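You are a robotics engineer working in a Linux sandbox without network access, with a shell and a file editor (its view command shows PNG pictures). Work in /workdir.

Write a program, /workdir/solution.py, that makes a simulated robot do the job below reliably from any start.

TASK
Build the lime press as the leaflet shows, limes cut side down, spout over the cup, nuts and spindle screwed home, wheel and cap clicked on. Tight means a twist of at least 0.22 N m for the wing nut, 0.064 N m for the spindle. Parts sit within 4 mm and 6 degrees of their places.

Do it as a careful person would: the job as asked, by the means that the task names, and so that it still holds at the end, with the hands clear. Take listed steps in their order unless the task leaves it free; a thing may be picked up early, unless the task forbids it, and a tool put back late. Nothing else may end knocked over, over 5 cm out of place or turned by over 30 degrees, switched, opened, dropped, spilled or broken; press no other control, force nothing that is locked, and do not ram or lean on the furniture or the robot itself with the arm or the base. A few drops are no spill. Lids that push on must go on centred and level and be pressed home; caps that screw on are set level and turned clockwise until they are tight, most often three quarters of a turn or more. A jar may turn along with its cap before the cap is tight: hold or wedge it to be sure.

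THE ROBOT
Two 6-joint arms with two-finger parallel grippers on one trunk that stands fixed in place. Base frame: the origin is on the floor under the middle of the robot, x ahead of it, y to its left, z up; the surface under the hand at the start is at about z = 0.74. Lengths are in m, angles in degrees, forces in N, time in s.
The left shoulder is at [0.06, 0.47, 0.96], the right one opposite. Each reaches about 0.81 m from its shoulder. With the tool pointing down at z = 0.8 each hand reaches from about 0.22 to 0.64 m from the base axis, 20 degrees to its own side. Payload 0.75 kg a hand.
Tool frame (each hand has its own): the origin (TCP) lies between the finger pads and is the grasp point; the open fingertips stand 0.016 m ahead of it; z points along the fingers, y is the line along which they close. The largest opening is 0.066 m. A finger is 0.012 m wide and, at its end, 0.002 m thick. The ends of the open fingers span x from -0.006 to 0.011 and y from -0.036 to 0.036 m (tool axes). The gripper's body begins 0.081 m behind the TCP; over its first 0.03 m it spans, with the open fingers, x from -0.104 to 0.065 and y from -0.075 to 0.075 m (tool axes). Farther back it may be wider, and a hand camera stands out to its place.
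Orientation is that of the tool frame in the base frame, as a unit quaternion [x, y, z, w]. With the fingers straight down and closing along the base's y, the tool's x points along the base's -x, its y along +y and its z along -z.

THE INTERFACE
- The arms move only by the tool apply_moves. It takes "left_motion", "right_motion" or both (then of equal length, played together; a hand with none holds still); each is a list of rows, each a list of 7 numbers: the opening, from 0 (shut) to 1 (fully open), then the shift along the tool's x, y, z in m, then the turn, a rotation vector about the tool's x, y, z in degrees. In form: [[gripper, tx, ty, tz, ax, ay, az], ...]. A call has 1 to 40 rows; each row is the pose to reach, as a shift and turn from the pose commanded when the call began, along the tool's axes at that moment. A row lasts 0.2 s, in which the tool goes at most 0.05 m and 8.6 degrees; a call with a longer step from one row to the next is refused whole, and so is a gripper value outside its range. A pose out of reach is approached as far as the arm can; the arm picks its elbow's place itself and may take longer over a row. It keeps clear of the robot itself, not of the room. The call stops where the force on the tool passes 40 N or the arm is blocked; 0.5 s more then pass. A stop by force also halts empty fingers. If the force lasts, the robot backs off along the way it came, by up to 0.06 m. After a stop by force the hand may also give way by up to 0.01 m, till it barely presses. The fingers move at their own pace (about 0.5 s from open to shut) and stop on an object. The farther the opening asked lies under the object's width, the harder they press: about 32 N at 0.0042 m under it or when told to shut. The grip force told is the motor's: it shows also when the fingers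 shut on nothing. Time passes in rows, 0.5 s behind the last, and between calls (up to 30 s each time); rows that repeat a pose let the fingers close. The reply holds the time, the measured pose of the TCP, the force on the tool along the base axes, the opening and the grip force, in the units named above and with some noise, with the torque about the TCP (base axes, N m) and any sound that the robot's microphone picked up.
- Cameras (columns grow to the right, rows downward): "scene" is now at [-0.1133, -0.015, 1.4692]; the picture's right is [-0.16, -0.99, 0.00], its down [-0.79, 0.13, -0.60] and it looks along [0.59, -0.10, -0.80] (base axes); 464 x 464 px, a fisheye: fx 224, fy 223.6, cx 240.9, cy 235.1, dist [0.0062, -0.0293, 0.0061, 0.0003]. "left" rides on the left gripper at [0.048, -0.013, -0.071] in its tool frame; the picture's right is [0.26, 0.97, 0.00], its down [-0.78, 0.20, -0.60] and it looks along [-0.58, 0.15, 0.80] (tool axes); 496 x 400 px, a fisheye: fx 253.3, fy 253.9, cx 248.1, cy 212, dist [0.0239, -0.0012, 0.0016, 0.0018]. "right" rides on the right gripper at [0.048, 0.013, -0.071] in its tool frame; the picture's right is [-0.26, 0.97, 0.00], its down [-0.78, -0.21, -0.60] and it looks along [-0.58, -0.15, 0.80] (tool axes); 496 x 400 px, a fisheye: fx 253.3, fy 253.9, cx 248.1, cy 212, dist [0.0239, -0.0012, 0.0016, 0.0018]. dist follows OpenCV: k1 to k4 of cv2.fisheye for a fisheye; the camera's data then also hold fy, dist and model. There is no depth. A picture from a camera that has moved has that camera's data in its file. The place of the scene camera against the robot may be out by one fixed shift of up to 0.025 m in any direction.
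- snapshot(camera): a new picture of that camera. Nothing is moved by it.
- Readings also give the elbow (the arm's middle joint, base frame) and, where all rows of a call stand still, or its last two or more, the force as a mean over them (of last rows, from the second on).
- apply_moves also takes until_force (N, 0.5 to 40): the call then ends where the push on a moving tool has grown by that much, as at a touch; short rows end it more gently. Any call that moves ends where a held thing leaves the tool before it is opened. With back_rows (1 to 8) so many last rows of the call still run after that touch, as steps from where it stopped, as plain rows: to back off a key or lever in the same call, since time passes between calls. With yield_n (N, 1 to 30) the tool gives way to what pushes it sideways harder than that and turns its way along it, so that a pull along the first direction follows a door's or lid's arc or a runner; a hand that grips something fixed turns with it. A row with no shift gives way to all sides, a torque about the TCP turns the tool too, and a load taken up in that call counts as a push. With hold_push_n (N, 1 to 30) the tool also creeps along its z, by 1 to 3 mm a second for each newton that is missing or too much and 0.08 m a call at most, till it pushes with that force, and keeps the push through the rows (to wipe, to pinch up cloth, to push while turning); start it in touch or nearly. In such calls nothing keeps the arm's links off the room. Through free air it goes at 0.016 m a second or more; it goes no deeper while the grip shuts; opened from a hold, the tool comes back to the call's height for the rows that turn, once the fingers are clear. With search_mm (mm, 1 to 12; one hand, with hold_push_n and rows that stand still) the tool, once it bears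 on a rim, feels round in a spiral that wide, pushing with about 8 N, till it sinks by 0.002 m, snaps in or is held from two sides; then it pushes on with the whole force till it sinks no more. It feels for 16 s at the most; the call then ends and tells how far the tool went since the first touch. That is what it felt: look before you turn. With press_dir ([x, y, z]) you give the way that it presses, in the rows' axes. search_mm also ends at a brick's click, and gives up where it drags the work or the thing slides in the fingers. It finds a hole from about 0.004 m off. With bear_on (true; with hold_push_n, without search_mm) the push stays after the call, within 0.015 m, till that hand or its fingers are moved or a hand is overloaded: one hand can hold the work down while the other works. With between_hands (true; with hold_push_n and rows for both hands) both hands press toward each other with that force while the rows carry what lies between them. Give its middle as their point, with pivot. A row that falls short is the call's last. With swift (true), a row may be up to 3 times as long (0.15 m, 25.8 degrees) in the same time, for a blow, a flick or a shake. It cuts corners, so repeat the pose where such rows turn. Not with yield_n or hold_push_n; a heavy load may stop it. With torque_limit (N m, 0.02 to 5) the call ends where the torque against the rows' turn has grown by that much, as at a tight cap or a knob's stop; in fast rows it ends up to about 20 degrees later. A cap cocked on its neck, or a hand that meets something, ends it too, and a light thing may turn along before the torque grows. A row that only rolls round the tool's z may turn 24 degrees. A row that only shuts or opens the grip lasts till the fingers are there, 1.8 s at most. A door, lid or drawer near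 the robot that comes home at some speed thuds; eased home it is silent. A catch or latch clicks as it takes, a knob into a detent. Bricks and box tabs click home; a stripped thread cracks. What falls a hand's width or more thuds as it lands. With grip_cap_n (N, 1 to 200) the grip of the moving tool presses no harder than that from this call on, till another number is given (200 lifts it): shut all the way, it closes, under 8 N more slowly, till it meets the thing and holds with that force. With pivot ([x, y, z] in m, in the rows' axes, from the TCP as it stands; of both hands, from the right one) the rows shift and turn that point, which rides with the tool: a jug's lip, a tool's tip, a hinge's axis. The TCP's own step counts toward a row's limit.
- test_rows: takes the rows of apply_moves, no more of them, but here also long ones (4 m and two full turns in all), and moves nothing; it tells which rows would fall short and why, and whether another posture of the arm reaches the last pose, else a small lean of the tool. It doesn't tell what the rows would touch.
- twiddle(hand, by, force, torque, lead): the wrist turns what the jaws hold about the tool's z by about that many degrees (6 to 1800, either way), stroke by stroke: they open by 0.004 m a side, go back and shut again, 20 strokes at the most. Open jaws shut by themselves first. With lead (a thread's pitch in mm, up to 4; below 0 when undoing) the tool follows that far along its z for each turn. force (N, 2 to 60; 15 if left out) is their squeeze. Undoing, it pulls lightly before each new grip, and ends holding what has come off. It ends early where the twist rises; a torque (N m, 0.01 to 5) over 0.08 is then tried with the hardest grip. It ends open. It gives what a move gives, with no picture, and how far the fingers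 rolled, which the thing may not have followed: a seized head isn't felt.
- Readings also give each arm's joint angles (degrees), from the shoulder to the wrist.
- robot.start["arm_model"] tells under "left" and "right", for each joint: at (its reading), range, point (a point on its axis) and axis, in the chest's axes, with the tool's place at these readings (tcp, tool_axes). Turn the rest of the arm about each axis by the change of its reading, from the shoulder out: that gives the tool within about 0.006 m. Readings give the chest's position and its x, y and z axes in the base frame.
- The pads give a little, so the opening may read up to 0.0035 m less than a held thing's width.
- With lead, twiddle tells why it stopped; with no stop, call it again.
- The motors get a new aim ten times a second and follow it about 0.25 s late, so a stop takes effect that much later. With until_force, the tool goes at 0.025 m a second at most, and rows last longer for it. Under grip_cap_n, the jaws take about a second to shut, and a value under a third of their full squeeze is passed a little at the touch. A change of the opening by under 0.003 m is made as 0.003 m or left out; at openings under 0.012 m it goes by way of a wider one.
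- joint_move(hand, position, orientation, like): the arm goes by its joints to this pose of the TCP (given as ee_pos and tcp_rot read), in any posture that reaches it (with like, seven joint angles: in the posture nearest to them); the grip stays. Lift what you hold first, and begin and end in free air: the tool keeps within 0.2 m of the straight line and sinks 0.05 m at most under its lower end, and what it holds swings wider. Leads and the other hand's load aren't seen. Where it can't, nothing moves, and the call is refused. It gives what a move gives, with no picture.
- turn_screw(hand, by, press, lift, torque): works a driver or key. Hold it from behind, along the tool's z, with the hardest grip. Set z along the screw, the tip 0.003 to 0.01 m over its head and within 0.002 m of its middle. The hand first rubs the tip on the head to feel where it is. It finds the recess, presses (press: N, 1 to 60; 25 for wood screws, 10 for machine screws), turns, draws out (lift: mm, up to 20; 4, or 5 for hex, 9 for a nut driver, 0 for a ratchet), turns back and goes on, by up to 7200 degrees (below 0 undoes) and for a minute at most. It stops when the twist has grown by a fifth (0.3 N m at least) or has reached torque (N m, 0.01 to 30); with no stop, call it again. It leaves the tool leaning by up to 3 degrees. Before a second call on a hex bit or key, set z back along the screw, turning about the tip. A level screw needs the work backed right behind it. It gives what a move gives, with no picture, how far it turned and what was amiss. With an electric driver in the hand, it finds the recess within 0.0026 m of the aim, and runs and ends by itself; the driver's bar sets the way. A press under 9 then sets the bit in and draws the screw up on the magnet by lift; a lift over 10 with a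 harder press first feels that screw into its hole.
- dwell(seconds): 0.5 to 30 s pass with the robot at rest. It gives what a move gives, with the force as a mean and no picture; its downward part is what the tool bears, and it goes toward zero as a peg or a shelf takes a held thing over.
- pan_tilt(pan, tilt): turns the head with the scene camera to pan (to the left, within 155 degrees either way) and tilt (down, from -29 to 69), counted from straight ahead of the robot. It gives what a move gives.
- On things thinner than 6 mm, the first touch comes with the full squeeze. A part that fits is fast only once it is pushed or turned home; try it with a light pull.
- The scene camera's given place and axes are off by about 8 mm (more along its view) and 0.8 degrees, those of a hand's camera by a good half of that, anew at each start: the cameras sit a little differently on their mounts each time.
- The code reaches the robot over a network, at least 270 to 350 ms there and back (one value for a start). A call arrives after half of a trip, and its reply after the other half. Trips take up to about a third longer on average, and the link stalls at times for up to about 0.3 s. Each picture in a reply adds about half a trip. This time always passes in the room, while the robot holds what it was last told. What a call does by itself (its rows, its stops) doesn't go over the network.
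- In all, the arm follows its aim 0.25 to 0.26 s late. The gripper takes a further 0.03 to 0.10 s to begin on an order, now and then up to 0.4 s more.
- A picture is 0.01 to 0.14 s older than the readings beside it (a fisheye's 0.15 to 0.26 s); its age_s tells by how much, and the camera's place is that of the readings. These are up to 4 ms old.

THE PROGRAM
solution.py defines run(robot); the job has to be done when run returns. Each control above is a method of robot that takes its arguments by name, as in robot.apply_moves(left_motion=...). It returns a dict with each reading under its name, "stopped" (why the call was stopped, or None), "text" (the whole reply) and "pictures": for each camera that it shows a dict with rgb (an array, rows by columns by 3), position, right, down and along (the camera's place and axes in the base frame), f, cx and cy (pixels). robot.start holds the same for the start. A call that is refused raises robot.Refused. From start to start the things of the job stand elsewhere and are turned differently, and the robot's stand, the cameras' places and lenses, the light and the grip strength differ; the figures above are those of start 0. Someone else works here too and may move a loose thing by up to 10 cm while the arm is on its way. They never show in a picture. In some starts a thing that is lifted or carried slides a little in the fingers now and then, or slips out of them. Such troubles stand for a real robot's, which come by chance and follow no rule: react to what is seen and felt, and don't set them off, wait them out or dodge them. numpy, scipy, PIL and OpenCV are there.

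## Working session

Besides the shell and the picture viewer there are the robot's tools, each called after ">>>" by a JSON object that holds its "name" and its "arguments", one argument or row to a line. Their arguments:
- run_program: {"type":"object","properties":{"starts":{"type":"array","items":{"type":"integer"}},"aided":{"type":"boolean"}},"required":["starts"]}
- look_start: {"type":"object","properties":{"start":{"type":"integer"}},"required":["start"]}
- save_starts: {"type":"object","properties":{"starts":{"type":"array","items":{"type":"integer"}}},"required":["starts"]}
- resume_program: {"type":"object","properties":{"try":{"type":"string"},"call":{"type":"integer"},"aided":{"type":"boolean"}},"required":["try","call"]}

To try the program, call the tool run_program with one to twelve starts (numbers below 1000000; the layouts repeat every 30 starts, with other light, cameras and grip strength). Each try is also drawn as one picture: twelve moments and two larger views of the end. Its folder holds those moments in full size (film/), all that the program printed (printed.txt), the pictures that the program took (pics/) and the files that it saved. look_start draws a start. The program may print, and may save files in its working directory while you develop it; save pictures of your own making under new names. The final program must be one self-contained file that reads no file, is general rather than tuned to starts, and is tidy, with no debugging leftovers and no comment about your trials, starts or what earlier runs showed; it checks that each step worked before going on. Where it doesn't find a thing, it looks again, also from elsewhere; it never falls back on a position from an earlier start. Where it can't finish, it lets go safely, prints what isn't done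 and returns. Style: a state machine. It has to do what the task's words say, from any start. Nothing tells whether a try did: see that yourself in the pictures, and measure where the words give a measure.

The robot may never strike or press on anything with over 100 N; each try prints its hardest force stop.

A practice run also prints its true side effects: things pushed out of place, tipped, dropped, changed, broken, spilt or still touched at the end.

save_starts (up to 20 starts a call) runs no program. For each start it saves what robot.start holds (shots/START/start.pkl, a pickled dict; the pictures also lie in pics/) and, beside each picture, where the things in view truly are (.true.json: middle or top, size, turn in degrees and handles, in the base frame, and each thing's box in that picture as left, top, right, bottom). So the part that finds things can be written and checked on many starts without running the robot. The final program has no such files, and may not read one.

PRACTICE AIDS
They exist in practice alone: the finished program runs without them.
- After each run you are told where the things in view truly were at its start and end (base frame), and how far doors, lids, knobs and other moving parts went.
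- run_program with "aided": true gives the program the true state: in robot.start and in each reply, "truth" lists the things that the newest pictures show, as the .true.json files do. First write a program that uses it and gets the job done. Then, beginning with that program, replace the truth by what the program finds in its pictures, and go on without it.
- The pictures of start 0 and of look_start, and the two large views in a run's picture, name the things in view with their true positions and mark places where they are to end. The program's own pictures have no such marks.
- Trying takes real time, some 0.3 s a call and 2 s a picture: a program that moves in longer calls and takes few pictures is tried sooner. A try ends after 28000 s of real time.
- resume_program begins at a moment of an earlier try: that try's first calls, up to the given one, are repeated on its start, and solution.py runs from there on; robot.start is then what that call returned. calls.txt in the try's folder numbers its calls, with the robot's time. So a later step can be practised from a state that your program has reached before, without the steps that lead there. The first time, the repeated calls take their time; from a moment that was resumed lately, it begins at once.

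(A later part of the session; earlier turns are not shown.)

View /workdir/tmp/a.png

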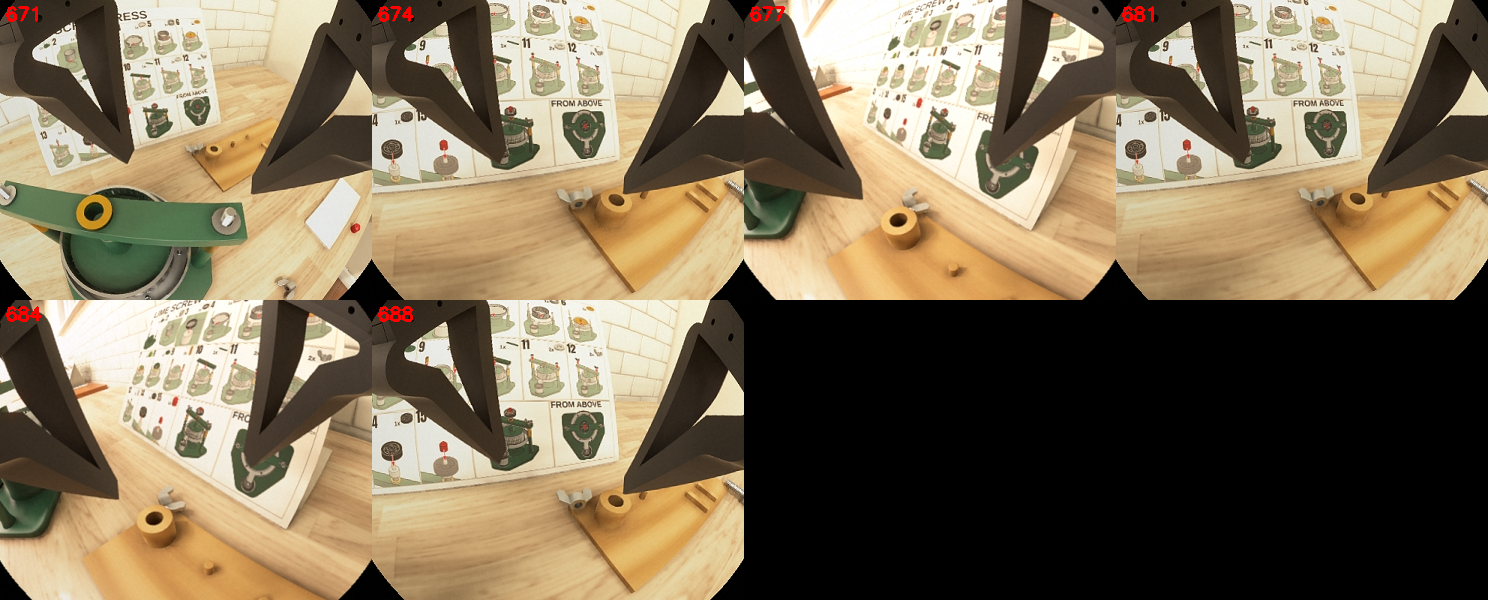

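```bash
cd /workdir && wc -l src/* && cat src/80_job*
```

```text
   124 src/00_head.py
   225 src/10_arm.py
   115 src/15_shapes.py
    88 src/16_parts.py
   136 src/20_view.py
   118 src/30_calib.py
   103 src/40_fit.py
   239 src/50_find.py
   143 src/55_grasps.py
   351 src/60_plan.py
   229 src/70_cell.py
   538 src/80_job.py
  2409 total


# ---------------------------------------------------------------- the job, as a state machine

SURVEY = [(0.30, 0.40, 0.96, 0, 0, 0), (0.45, 0.43, 0.87, 35, 0, -20), (0.54, 0.40, 0.96, 0, 12, 0),
          (0.42, 0.36, 0.90, -95, 0, 0), (0.47, 0.24, 1.0, -15, 8, 0), (0.36, 0.27, 0.99, -30, -15, 20),
          (0.30, 0.12, 1.0, -20, 0, 0), (0.36, 0.04, 1.02, -50, 25, 0)]
EVERYTHING = [name for name in KINDS for _ in range(COUNTS.get(name, 1))]
AROUND = np.array([(1, 0, 0), (0, 1, 0), (-0.6, 0, 0), (0, -1, 0)]) * 0.13
HOPS = np.array([(0, 0), (0, 0), (1, 0), (-1, 0), (0, 1), (0, -1), (2, 0), (-2, 0),
                 (1, 1), (-1, -1), (1, -1), (-1, 1)]) * 0.9 * MM
MOST_TROUBLES, MOST_TRIES, MOST_NUDGES = 30, 5, 4


class Job(Cell):
    """Each state does one step, checks it and returns the next state."""

    def __init__(self, robot):
        super().__init__(robot)
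        self.views, self.leads, self.transfer, self.way = [], [], None, None
        self.lost, self.rejected, self.pan_in_doubt, self.sure = None, None, False, SURE
        self.troubles, self.nudges, self.tries, self.mishaps, self.doubts = 0, 0, Counter(), Counter(), []

    def run(self):
        state = self.survey
        while state:
            state = self.step(state)

    def step(self, state):
        try:
            return state()
        except (Failed, self.robot.Refused, ValueError, IndexError) as trouble:
            print(f"{state.__name__}: {trouble}")
            self.troubles, self.pan_in_doubt = self.troubles + 1, bool(self.transfer and self.transfer.seat)
            if isinstance(trouble, Lost) and not trouble.thing.seat:
                self.forget(trouble.thing)
            if self.transfer:
                self.mishaps[self.transfer.arm, self.transfer.grasp] += 1
            excess = self.troubles - MOST_TROUBLES
            return self.recover if excess < 4 else self.abandon if excess == 4 else self.report

    def recover(self):
        """Gets the hands clear after trouble and puts down what is still held."""
        for arm in self.arms:
            if arm.grip == 0 and not self.held:
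                arm.set_opening(arm.opening + 2 * TIGHT_GAP)
            if arm.tool[2, 3] < TABLE + 0.26:
                self.lift(arm, 0.03)
        if not self.held:
            return self.choose
        terrain = self.terrain()
        staging = staging_frames(self.held, self.arms, terrain.maps[0] > 0, self.area)
        self.transfer = plan_put_down(self.transfer, terrain, staging)
        return self.put_down

    def abandon(self):
        """Lowers what is still held until it bears on something and lets go of it there."""
        if self.held:
            self.bear_down(self.transfer.arm, 0.35, step=8 * MM)
            self.let_go(self.transfer.arm, TIGHT_GAP, 0.05)
        return self.finish

    def forget(self, thing):
        """Notes where to look for a thing that is gone: at its place, around there, and all over the table."""
        self.things.remove(thing)
        self.lost, self.rejected, self.sure = thing, None, SURE
        spot = thing.middle - max(self.terrain().gaps(thing.middle), 0) * Z
        self.leads = [[spot, spot], np.array([*spot[:2], TABLE]) + AROUND, self.all_over()]

    def all_over(self):
        (x0, y0), (_, y1) = self.area
        return [np.array([x, y, TABLE]) for y in np.linspace(y0 + 0.05, y1 - 0.1, 6) for x in (x0 + 0.07, x0 + 0.28)]

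    def search(self):
        """Takes new pictures of the next places where missing things may be; each time a fainter fit will do."""
        self.views, self.sure = [], max(self.sure - 0.025, DOUBTFUL + 0.01)
        for spot in self.leads.pop(0):
            self.views += self.look_at(spot, 0.22, 1, [view.frame[:3, 2] for view in self.views[-1:]])
        return self.locate

    def missing(self):
        names = list(EVERYTHING)
        for thing in self.things:
            names.remove(thing.name)
        return names

    def survey(self):
        """Looks the table over with both hand cameras and calibrates the arms by these pictures."""
        for arm in self.arms:
            arm.jump(arm.solve(parking(arm)))
        self.views = []
        for arm in self.arms:
            for x, y, z, yaw, lean, roll in SURVEY:
                if z > 0.98 > arm.tool[2, 3]:
                    self.go(arm, shifted(arm.tool, 0.08 * Z), 0.02, rest=0)
                axes = pointing_down(yaw * arm.sign * DEG, lean * DEG, roll * arm.sign * DEG)
                self.go(arm, pose((x, y * arm.sign, z), axes), 0.03, rest=3)
                self.views.append(arm.look())
            self.go(arm, parking(arm), 0.03)
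        calibrate(self.arms, self.views)
        self.area[0, 0] = table_edge(self.views)
        return self.locate

    def locate(self):
        """Finds what is missing in the latest views and takes a close look at what is doubtful."""
        area = np.array([[self.area[0, 0] - 0.03, WORK_AREA[0, 1]], WORK_AREA[1]])
        if self.lost and self.views:
            self.find_again(self.lost)
        found = find(self.missing(), self.views, self.things, area) if self.views else []
        first = not self.things
        self.things += found
        if first and found:
            sideways = np.concatenate([thing.points[:, 1] for thing in found])
            self.area = np.array([[self.area[0, 0], sideways.min()], [0.76, sideways.max() + 0.17]])
            self.leads = [self.all_over()]
        for thing in found:
            if thing.score < 0.3 and thing.name not in (*FIXTURES, "base") and self.inspect(thing) < self.sure:
                self.things.remove(thing)
        for thing in self.things:
            if thing.seat and "base" in [thing.name for thing in found]:
                thing.frame = thing.seat.on(self.base)
        return self.choose

    def find_again(self, thing):
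        """Looks for a lost thing where it was last and in its seat."""
        self.lost, seat = None, self.next_seat()
        rivals = [thing]
        if seat and seat.name == thing.name and self.named("base"):
            rivals.append(Thing(thing.name, seat.on(self.base)))
        scores = [(explore if thing.kind.small else judge)(rival, self.views, self.things) for rival in rivals]
        if max(scores) > self.sure:
            self.things.append(rivals[np.argmax(scores)])

    def next_seat(self):
        return next((seat for seat in SEATS if not any(thing.seat is seat for thing in self.things)), None)

    def choose(self):
        """Decides on the next step."""
        self.transfer = None
        if self.pan_in_doubt and not any(bar.seat for bar in self.named("crossbar")):
            for pan in self.named("pan"):
                pan.seat = None
        seat, self.pan_in_doubt = self.next_seat(), False
        if seat is None or self.troubles > MOST_TROUBLES or self.tries[seat] >= MOST_TRIES:
            return self.finish
        for thing in self.named(seat.name) if self.named("base") else []:
            if not thing.seat and (state := self.finish_seating(thing, seat)):
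                return state
        if self.leads and set(self.missing()) - set(FIXTURES):
            return self.search
        loose = [thing for thing in self.named(seat.name) if not thing.seat]
        if not loose or not self.named("base"):
            self.tries[seat] += 2
            self.leads = [self.all_over()]
            return self.search
        if self.nudges and seat.name in ("sleeve", "spindle"):
            return self.centre
        if seat is SEATS[0] and (state := self.clear_site()):
            return state
        return self.plan(min(loose, key=lambda thing: length(seat.offset(thing, self.base))), seat)

    def clear_site(self):
        """The next step, if one is left, of those that come before building: the base is brought within reach, and
        parts that are in its way, or that the growing press would cut off from the arms, are moved."""
        base, arms = self.base, self.arms
        loose = [thing for thing in self.things if thing.name not in (*FIXTURES, "base")]
        for thing in loose:
            settle(thing, self.things)
        if self.way is None and not np.isfinite(base_awkwardness(base.frame, arms[0])):
            self.way = plan_drag(base, self.things, arms, self.area)
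        for thing in loose:
            later = terrain_in_turn(thing.name, base.frame if self.way is None else self.way[-1], self.things, arms)
            cut_off = self.tries[thing.name] < MOST_TRIES and not can_take(thing, arms, later)
            in_the_way = self.way is not None and swept(self.way, thing.points).any()
            if in_the_way or cut_off and can_take(thing, arms, self.terrain(thing)):
                self.tries[thing.name] += 1
                return self.plan(thing, next(seat for seat in SEATS if seat.name == thing.name), later)
        return None if self.way is None else self.drag

    def finish_seating(self, thing, seat):
        """The state that goes on with a thing that is already about in its seat, if there is one."""
        offset = seat.offset(thing, self.base)
        if length(offset[:2]) > 5 or thing.frame[2, 2] < 0.96:
            return None
        if thing.name in THREADS and offset[2] < seat.entry:
            state = self.regrip
        elif abs(offset[2]) < 4 and thing is not self.rejected:
            state = self.check
        elif abs(offset[2]) < 3 and thing.name == "pan":
            state = self.turn_pan
        else:
            return None
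        self.tries[seat] += state != self.check
        self.transfer = Transfer(self.arms[0], thing, seat)
        return state

    def plan(self, thing, seat, later=None):
        """Plans a thing's next transfer: toward its seat, or to where it can wait to be taken in a later terrain."""
        if thing.name == "pan":
            self.sight_spout(thing)
        settle(thing, self.things)
        terrain = self.terrain(thing)
        taken = (terrain.maps[0] > 0) | (self.way is not None and swept_cells(self.way))
        staging = staging_frames(thing, self.arms, taken, self.area)
        if later:
            staging = staging[within_reach(thing.name, staging, self.arms, later)]
        self.transfer = plan_transfer(thing, seat, self.base, self.arms, terrain, staging, self.mishaps, not later)
        return self.pick

    def drag(self):
        """Slides the base by its two rods to where the left arm reaches all of it from above."""
        way, self.way, base = self.way, None, self.base
        _, holds = rod_holds(way, self.arms, self.terrain(base))
        if holds is None:
            raise Failed("the rods can't be reached")
        tools = []
        for arm, hold in zip(self.arms, holds):
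            arm.grip = 0.5
            self.travel(arm, shifted(base.frame @ hold, 0.05 * Z), alone=arm is self.arms[0])
            self.track_press([arm.look()], freedom(8, 3, 0.7, 2))
            tools.append(base.frame @ hold)
        for arm, tool in zip(self.arms, tools):
            self.ease(arm, tool, (8, 0), 1.5 * MM)
            arm.shut()
        stopped = any(abs(arm.opening - 7.6 * MM) > 3 * MM for arm in self.arms)
        steps = slide(way[0], way[-1], 30) @ inverse(way[0])
        steps = np.array([steps[0]] * 4 + [*steps] + [steps[-1]] * 3)
        steps[1:-1, 2, 3] += np.minimum(0.005 * np.minimum(np.arange(1, 36), np.arange(35, 0, -1) * 2), 0.018)
        stopped = stopped or move_both(self.arms, [steps @ tool for tool in tools])
        if not stopped:
            base.frame = way[-1]
        for arm in self.arms:
            arm.set_opening(0.03)
        for arm in self.arms:
            self.go(arm, shifted(arm.tool, 0.05 * Z))
        self.track_press([self.arms[0].look()], freedom(20, 3, 0.7, 8))
        self.park(self.arms[1])
        return self.choose

    def pick(self):
        self.grip()
        self.lift(self.transfer.arm, 0.025, 0.008)
        return self.insert if self.transfer.seat else self.put_down

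    def approach(self, shift=np.zeros(3)):
        """Looks at the thing from two places and sets the open fingers about it; gives the hand's pose."""
        arm, thing, grasp = self.transfer.arm, self.transfer.thing, self.transfer.grasp
        hold, planned = self.transfer.start_turn @ grasp.tool, thing.frame
        tool = shifted(planned @ hold, shift)
        over = (thing.points[:, 2].max() - carry(tool, FINGER_END * MM * Z)[2] + 0.01) * Z
        terrain, q = self.terrain(thing), arm.solve(tool)[None]
        gap = max(np.linspace(TIGHT_GAP, FINGER_GAP, 4), key=lambda gap: min(
            gap, (terrain.room(arm, q, hand_points(opening_for(grasp, gap)))[0] + 2) * MM))
        spin, aloft, fits = (0.3, 0.08, 1) if thing.name == "pan" else (8, 0, 2)
        spreads = [freedom(8, 2, 0.5, spin), freedom(8, 4, 8, spin)][:fits]
        arm.grip, arm.snapped = 1.0, False
        self.travel(arm, self.beside(arm, shifted(tool, over), 0.015, aloft))
        views = [arm.look()]
        if refit(thing, views, self.things, *spreads, upright=True) < SEEN:
            thing.frame = planned
        arm.grip = opening_for(grasp, gap) / FULL_OPENING
        self.go(arm, shifted(tool, over + (thing.frame - planned)[:3, 3] * [1, 1, 0]), rest=3, level_first=True)
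        views.append(arm.look())
        spreads = [freedom(3, 2.5, 0.5, spin), freedom(4, 4, 6, spin)][:fits]
        if refit(thing, views, self.things, *spreads, upright=True) < SEEN:
            thing.frame = planned
            raise Lost(thing)
        tool = shifted(thing.frame @ hold, shift)
        self.ease(arm, tool, [over[2] / MM - 4], max(gap - 2.5 * MM - length(shift), 1 * MM), 0.004)
        self.ease(arm, tool, [4], 1.3 * MM, 0.004)
        self.touch(arm, tool)
        return tool

    def grip(self):
        arm, thing, grasp = self.transfer.arm, self.transfer.thing, self.transfer.grasp
        self.approach()
        before = arm.tool
        arm.shut(SQUEEZES.get(thing.name, FULL_SQUEEZE))
        if not grasp.holds(arm, 7 * MM if thing.name == "lime" else 4 * MM):
            raise Failed(f"the {thing.name} isn't gripped")
        self.in_hand = inverse(before) @ thing.frame @ self.transfer.start_turn
        self.in_hand[1, 3] -= carry(self.in_hand, carry(grasp.tool, (PAD_MIDDLE * MM, 0, 0.01)))[1]
        self.held, self.gripped, self.rejected, thing.seat = thing, self.in_hand, None, None

    def let_go(self, arm, gap, rise):
        """Opens the fingers a little and draws the hand straight up."""
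        thing, self.held = self.held, None
        thing.frame = arm.tool @ self.in_hand
        arm.set_opening(min(max(arm.opening, self.transfer.grasp.width) + 2 * gap, FULL_OPENING))
        self.go(arm, shifted(arm.tool, rise * Z), 0.01, rest=3)

    def put_down(self):
        """Sets the held thing on a free place of the table."""
        arm, thing, goal = self.transfer.arm, self.held, self.transfer.goal
        self.travel(arm, shifted(goal @ inverse(self.in_hand), 0.025 * Z))
        self.look_past_held(arm)
        tool = goal @ inverse(self.in_hand)
        self.ease(arm, tool, [6], 3 * MM, 0.005)
        self.touch(arm, shifted(tool, -1.5 * MM * Z))
        self.let_go(arm, TIGHT_GAP, 0.04)
        thing.frame = goal
        if refit(thing, [arm.look()], self.things, freedom(5, 2, 4, 10)) < SEEN:
            raise Lost(thing)
        return self.choose

    def aim_at_seat(self, views, spread):
        """The frame that the held thing is to get, by fresh fits of the press and of the part it goes into."""
        seat = self.transfer.seat
        self.track_press(views, spread)
        goal = seat.on(self.base) @ self.transfer.end_turn
        for guide in self.named(seat.guide):
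            home, top = guide.seat.on(self.base), guide.kind.corners[:, 2].max() * Z
            start = guide.frame = pose(carry(guide.frame, top), swung(guide.frame[:3, :3], home[:3, 2])) @ pose(-top)
            if refit(guide, views, self.besides(self.held), freedom(1.5, 0.7, 0.3, 0.3)) < SURE:
                guide.frame = start
            goal[:2, 3] += (carry(guide.frame, top) - carry(home, top))[:2]
        return goal

    def insert(self):
        """Brings the held thing over its seat, lines it up by sight and lowers it in."""
        arm, thing, seat = self.transfer.arm, self.held, self.transfer.seat

        def tool(height, shift=np.zeros(3)):
            return goal @ pose(height * MM * Z) @ inverse(self.in_hand) @ pose(shift)

        self.tries[seat] += 1
        goal = seat.on(self.base) @ self.transfer.end_turn
        self.travel(arm, self.beside(arm, tool(seat.entry + 10), 0.018))
        views = [self.look_past_held(arm)]
        goal = self.aim_at_seat(views, freedom(8, 4, 0.7, 2))
        probe = max(seat.release, seat.entry - 5)
        for count, hop in enumerate(HOPS):
            shift = np.array([*hop, 0])
            self.go(arm, tool(seat.entry + 9), 0.008, rest=3, level_first=count == 0)
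            views = [views[0], self.look_past_held(arm)]
            goal = self.aim_at_seat(views, freedom(1.5, 1.5, 0.4, 0.5))
            self.ease(arm, tool(seat.entry, shift), (5.5, 2.5), seat.play * 0.55 * MM)
            home = tool(seat.release - 1, shift)
            self.touch(arm, tool(probe - 1, shift))
            if self.height_over(goal, arm) < (seat.entry + probe) / 2 * MM or arm.snapped:
                break
        else:
            raise Failed(f"the {thing.name} doesn't go in")
        if thing.name in THREADS:
            self.bear_down(arm, probe * MM)
            askew = self.in_hand @ GRASPS[thing.name][0].tool
            in_line = length(askew[:3, 3]) < 3.5 * MM and angle_between(askew[:3, 2], Z) < 6 * DEG
            return self.screw if in_line else self.regrip
        if probe > seat.release:
            self.touch(arm, home, 0.005)
        if thing.name in PUSH_FITS:
            return self.click
        self.let_go(arm, RELEASE_GAP if thing.name == "lime" else TIGHT_GAP, (seat.entry - seat.release + 25) * MM)
        return self.check

    def height_over(self, goal, arm):
        """How high the held thing is over a frame, counting what it has given way in the fingers on the way down."""
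        thing, was, score = self.held, self.in_hand, self.held.score
        self.look_past_held(arm)
        if thing.score < min(0.55 * score, SEEN):
            raise Failed(f"the {thing.name} has shifted in the fingers")
        feet = thing.kind.corners[thing.kind.corners[:, 2] < 1.5 * MM]
        before, after = inverse(goal) @ arm.tool @ np.array([was, self.in_hand])
        return before[2, 3] + max((carry(after, feet) - carry(before, feet))[:, 2].max() - 1 * MM, 0)

    def turn_pan(self):
        """Takes the seated pan by its spout and swings that over the cup."""
        arm, pan, seat = self.transfer.arm, self.transfer.thing, self.transfer.seat
        costs, _ = grasp_costs(arm, "spout", slide(pan.frame, seat.on(self.base), 3), self.terrain(pan))
        self.transfer.grasp = GRASPS["spout"][costs.max(0).argmin()]
        self.grip()
        tools = slide(pan.frame, pose(pan.frame[:3, 3], self.base.frame[:3, :3]), 15) @ inverse(self.in_hand)
        self.move(arm, arm.solve(tools), rest=2, free=False)
        self.let_go(arm, TIGHT_GAP, 0.05)
        return self.check

    def centre(self):
        """Looks whether the ring or the plate, which lie loose, has crept off the press's axis."""
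        arm, self.nudges = self.arms[0], self.nudges - 1
        views = self.look_at(carry(self.base.frame, 0.12 * Z), 0.16)
        self.track_press(views, freedom(3, 2, 0.5, 1))
        for name, hold in NUDGES.items():
            thing = self.named(name)[0]
            before = thing.frame
            if refit(thing, views, self.things, freedom(4, 1, 0.5, 0.3), upright=True) < SURE:
                thing.frame = before
            way = (thing.seat.on(self.base) - thing.frame)[:3, 3] * [1, 1, 0]
            goal, terrain = shifted(thing.frame, way), self.terrain(thing)
            costs, turns = grasp_costs(arm, hold, goal[None], terrain, FINGER_GAP, along=unit(way))
            best = costs[0].argmin()
            if length(way) > 1.6 * MM and np.isfinite(costs[0, best]):
                self.transfer = Transfer(arm, thing, thing.seat, GRASPS[hold][best], symmetries(hold)[turns[0, best]])
                return self.nudge
        self.nudges = 0
        return self.choose

    def nudge(self):
        """Pushes a loose part onto the axis by closing the fingers, without a squeeze, where it should be."""
        arm, thing, seat, grasp = self.transfer.arm, self.transfer.thing, self.transfer.seat, self.transfer.grasp
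        tool = self.approach((seat.on(self.base) - thing.frame)[:3, 3] * [1, 1, 0])
        self.ease(arm, tool, [0], 0.7 * MM)
        for gap in (0.5 * MM, FINGER_GAP):
            arm.set_opening(opening_for(grasp, gap))
        self.lift(arm, 0.025)
        thing.frame[:2, 3] = seat.on(self.base)[:2, 3]
        return self.choose

    def click(self):
        """Pushes the held wheel or cap onto the spindle's pin until it snaps on."""
        arm, thing, seat = self.transfer.arm, self.held, self.transfer.seat
        self.bear_down(arm, 5 * MM, PUSH_FITS[thing.name], 3 * MM)
        arm.relax()
        if not arm.snapped:
            thing.frame = seat.on(self.base) @ pose(2 * MM * Z)
            score = refit(thing, [arm.look()], self.things, freedom(2, 4, 3, 1))
            if score < SURE or seat.offset(thing, self.base)[2] > 5:
                raise Failed(f"the {thing.name} doesn't go on")
            self.in_hand = inverse(arm.tool) @ thing.frame
        self.let_go(arm, TIGHT_GAP, 0.035)
        return self.check if arm.snapped else self.press

    def press(self):
        """Presses with the fingertips on a wheel or cap that the grip was too weak to push home."""
        arm, thing = self.transfer.arm, self.transfer.thing
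        refit(thing, [arm.look()], self.things, freedom(2, 4, 2, 1))
        top = np.array([*thing.middle[:2], thing.points[:, 2].max()])
        tool = pose(top, swung(arm.tool[:3, :3], -Z)) @ pose(np.array([-PAD_MIDDLE, 0, -FINGER_END]) * MM)
        arm.set_opening(13 * MM if thing.name == "wheel" else 0)
        self.ease(arm, tool, (14, 3), 0.7 * MM)
        self.bear_down(arm, 0.012, 34, 3 * MM)
        arm.relax()
        self.go(arm, shifted(arm.tool, 0.025 * Z))
        return self.check

    def regrip(self):
        """Takes hold, along its axis, of a part that stands in its thread."""
        arm, thing, seat = self.transfer.arm, self.transfer.thing, self.transfer.seat
        if self.held:
            self.let_go(arm, FINGER_GAP, 0.045)
        grasp, turns = GRASPS[thing.name][0], symmetries(thing.name)
        thing.frame[:3, :3] = swung(thing.frame[:3, :3], Z)
        rolls = arm.solve(thing.frame @ turns @ grasp.tool)[:, 5]
        self.transfer = Transfer(arm, thing, seat, grasp, turns[np.abs(rolls + 80 * DEG).argmin()])
        self.grip()
        return self.screw

    def screw(self):
        """Turns a nut or the spindle down its thread, stroke by stroke, until the twist tells that it is tight."""
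        arm, thing, grasp = self.transfer.arm, self.transfer.thing, self.transfer.grasp
        thread, self.held, twists = THREADS[thing.name], None, 0
        for count in range(thread.strokes):
            resisted = self.stroke(max(thread.sweep / 2 - arm.wanted[5], 0), 14 * DEG, thread.tight)
            if not grasp.holds(arm, 4 * MM):
                raise Failed(f"the {thing.name} isn't gripped")
            arm.grip = thread.opening / FULL_OPENING
            arm.roll(-np.pi * (arm.wanted[5] > 60 * DEG) if resisted else -thread.sweep, 23 * DEG)
            if resisted or count % 3 == 0:
                self.follow_thread(arm, thing, grasp)
            if resisted and self.stroke(70 * DEG, 2 * DEG, 1.5 * thread.tight):
                twists += 1
                if grasp.holds(arm, 1.4 * MM * twists):
                    arm.set_opening(thread.opening)
                    self.lift(arm, 0.03, rest=3)
                    return self.check
        raise Failed(f"the {thing.name} doesn't get tight")

    def stroke(self, angle, step, torque):
        """Shuts the fingers and turns a threaded part; tells whether the twist has grown by a torque."""
        arm, thing = self.transfer.arm, self.transfer.thing
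        lead, start, arm.grip = THREADS[thing.name].pitch / (2 * np.pi), arm.motor[5], 0
        stopped = arm.roll(angle, step, lead * angle, torque_limit=torque)
        turned = arm.motor[5] - start
        thing.frame = thing.frame @ pose(-lead * turned * Z, turn(Z, -turned))
        return bool(stopped)

    def follow_thread(self, arm, thing, grasp):
        """Looks how far a threaded part has got and sets the open fingers about it anew."""
        self.regain_aim(arm)
        views = [arm.look()]
        self.track_press(views, freedom(2, 1.5, 0.4, 0.5))
        thing.frame[:2, 3] = self.transfer.seat.on(self.base)[:2, 3]
        if refit(thing, views, self.things, freedom(1, 2, 0.5, 8), freedom(1, 3, 0.5, 30), upright=True) < SEEN:
            raise Failed(f"the {thing.name} isn't on its thread")
        tools = thing.frame @ symmetries(thing.name) @ grasp.tool
        tool = tools[(tools[:, :3, 0] @ arm.tool[:3, 0]).argmax()]
        for _ in range(3):
            self.go(arm, pose(tool[:3, 3], swung(tool[:3, :3], -Z)), 0.002, rest=1)
            if length((arm.tool - tool)[:3, 3]) < 1.6 * MM:
                break
        arm.relax()

    def check(self):
        """Looks whether the thing sits in its seat."""
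        arm, thing, seat = self.transfer.arm, self.transfer.thing, self.transfer.seat
        if thing.name == "pan":
            views = self.sight_spout(thing)
        elif self.transfer.grasp is None:
            views = self.look_at(thing.middle, 0.16)
        else:
            arm.set_opening(FULL_OPENING)
            views = [arm.look()]
            self.travel(arm, self.beside(arm, arm.tool, 0.005))
            views.append(arm.look())
        self.track_press(views, freedom(3, 2, 0.5, 1))
        goal = seat.on(self.base) @ self.transfer.end_turn
        if thing.name in THREADS:
            goal[:3, :3] = swung(thing.frame[:3, :3], goal[:3, 2])
        spreads = freedom(2, 1.2, 0.7, 1), freedom(5, 1.2 if thing.name == "lime" else 6, 6, 3)
        start = thing.frame = thing.frame if thing.name == "pan" else goal
        if refit(thing, views, self.things, *spreads, upright=True) < SEEN:
            thing.frame = start
            if refit(thing, self.look_at(thing.middle, 0.16), self.things, *spreads, upright=True) < SEEN:
                raise Lost(thing)
        off = inverse(goal) @ thing.frame
        miss = length(off[:3, 3] * ([0.8, 0.8, 0] if thing.name == "lime" else 1)) / (3 * MM)
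        miss = max(miss, length(rotation_vector(off[:3, :3]) * [1, 1, thing.name != "nut"]) / (4 * DEG))
        if thing.name in PUSH_FITS:
            miss = 0 if arm.snapped else max(miss, 1)
        if miss < 1 or miss < 2 and self.tries[seat] > 2:
            thing.seat, self.pan_in_doubt = seat, thing.name in ("sieve", "plate")
            self.nudges = MOST_NUDGES if thing.name in ("plate", "nut") else self.nudges
            self.doubts += [f"the {thing.name} may not be quite home"] * bool(miss >= 1)
        else:
            self.rejected = thing
        return self.choose

    def finish(self):
        for arm in self.arms:
            self.park(arm)
        return self.report

    def report(self):
        undone = [seat.name for seat in SEATS if not any(thing.seat is seat for thing in self.things)]
        print(*([f"not done: {', '.join(undone)}"] if undone else ["the press is built"]), *self.doubts, sep="; ")


def run(robot):
    Job(robot).run()
```

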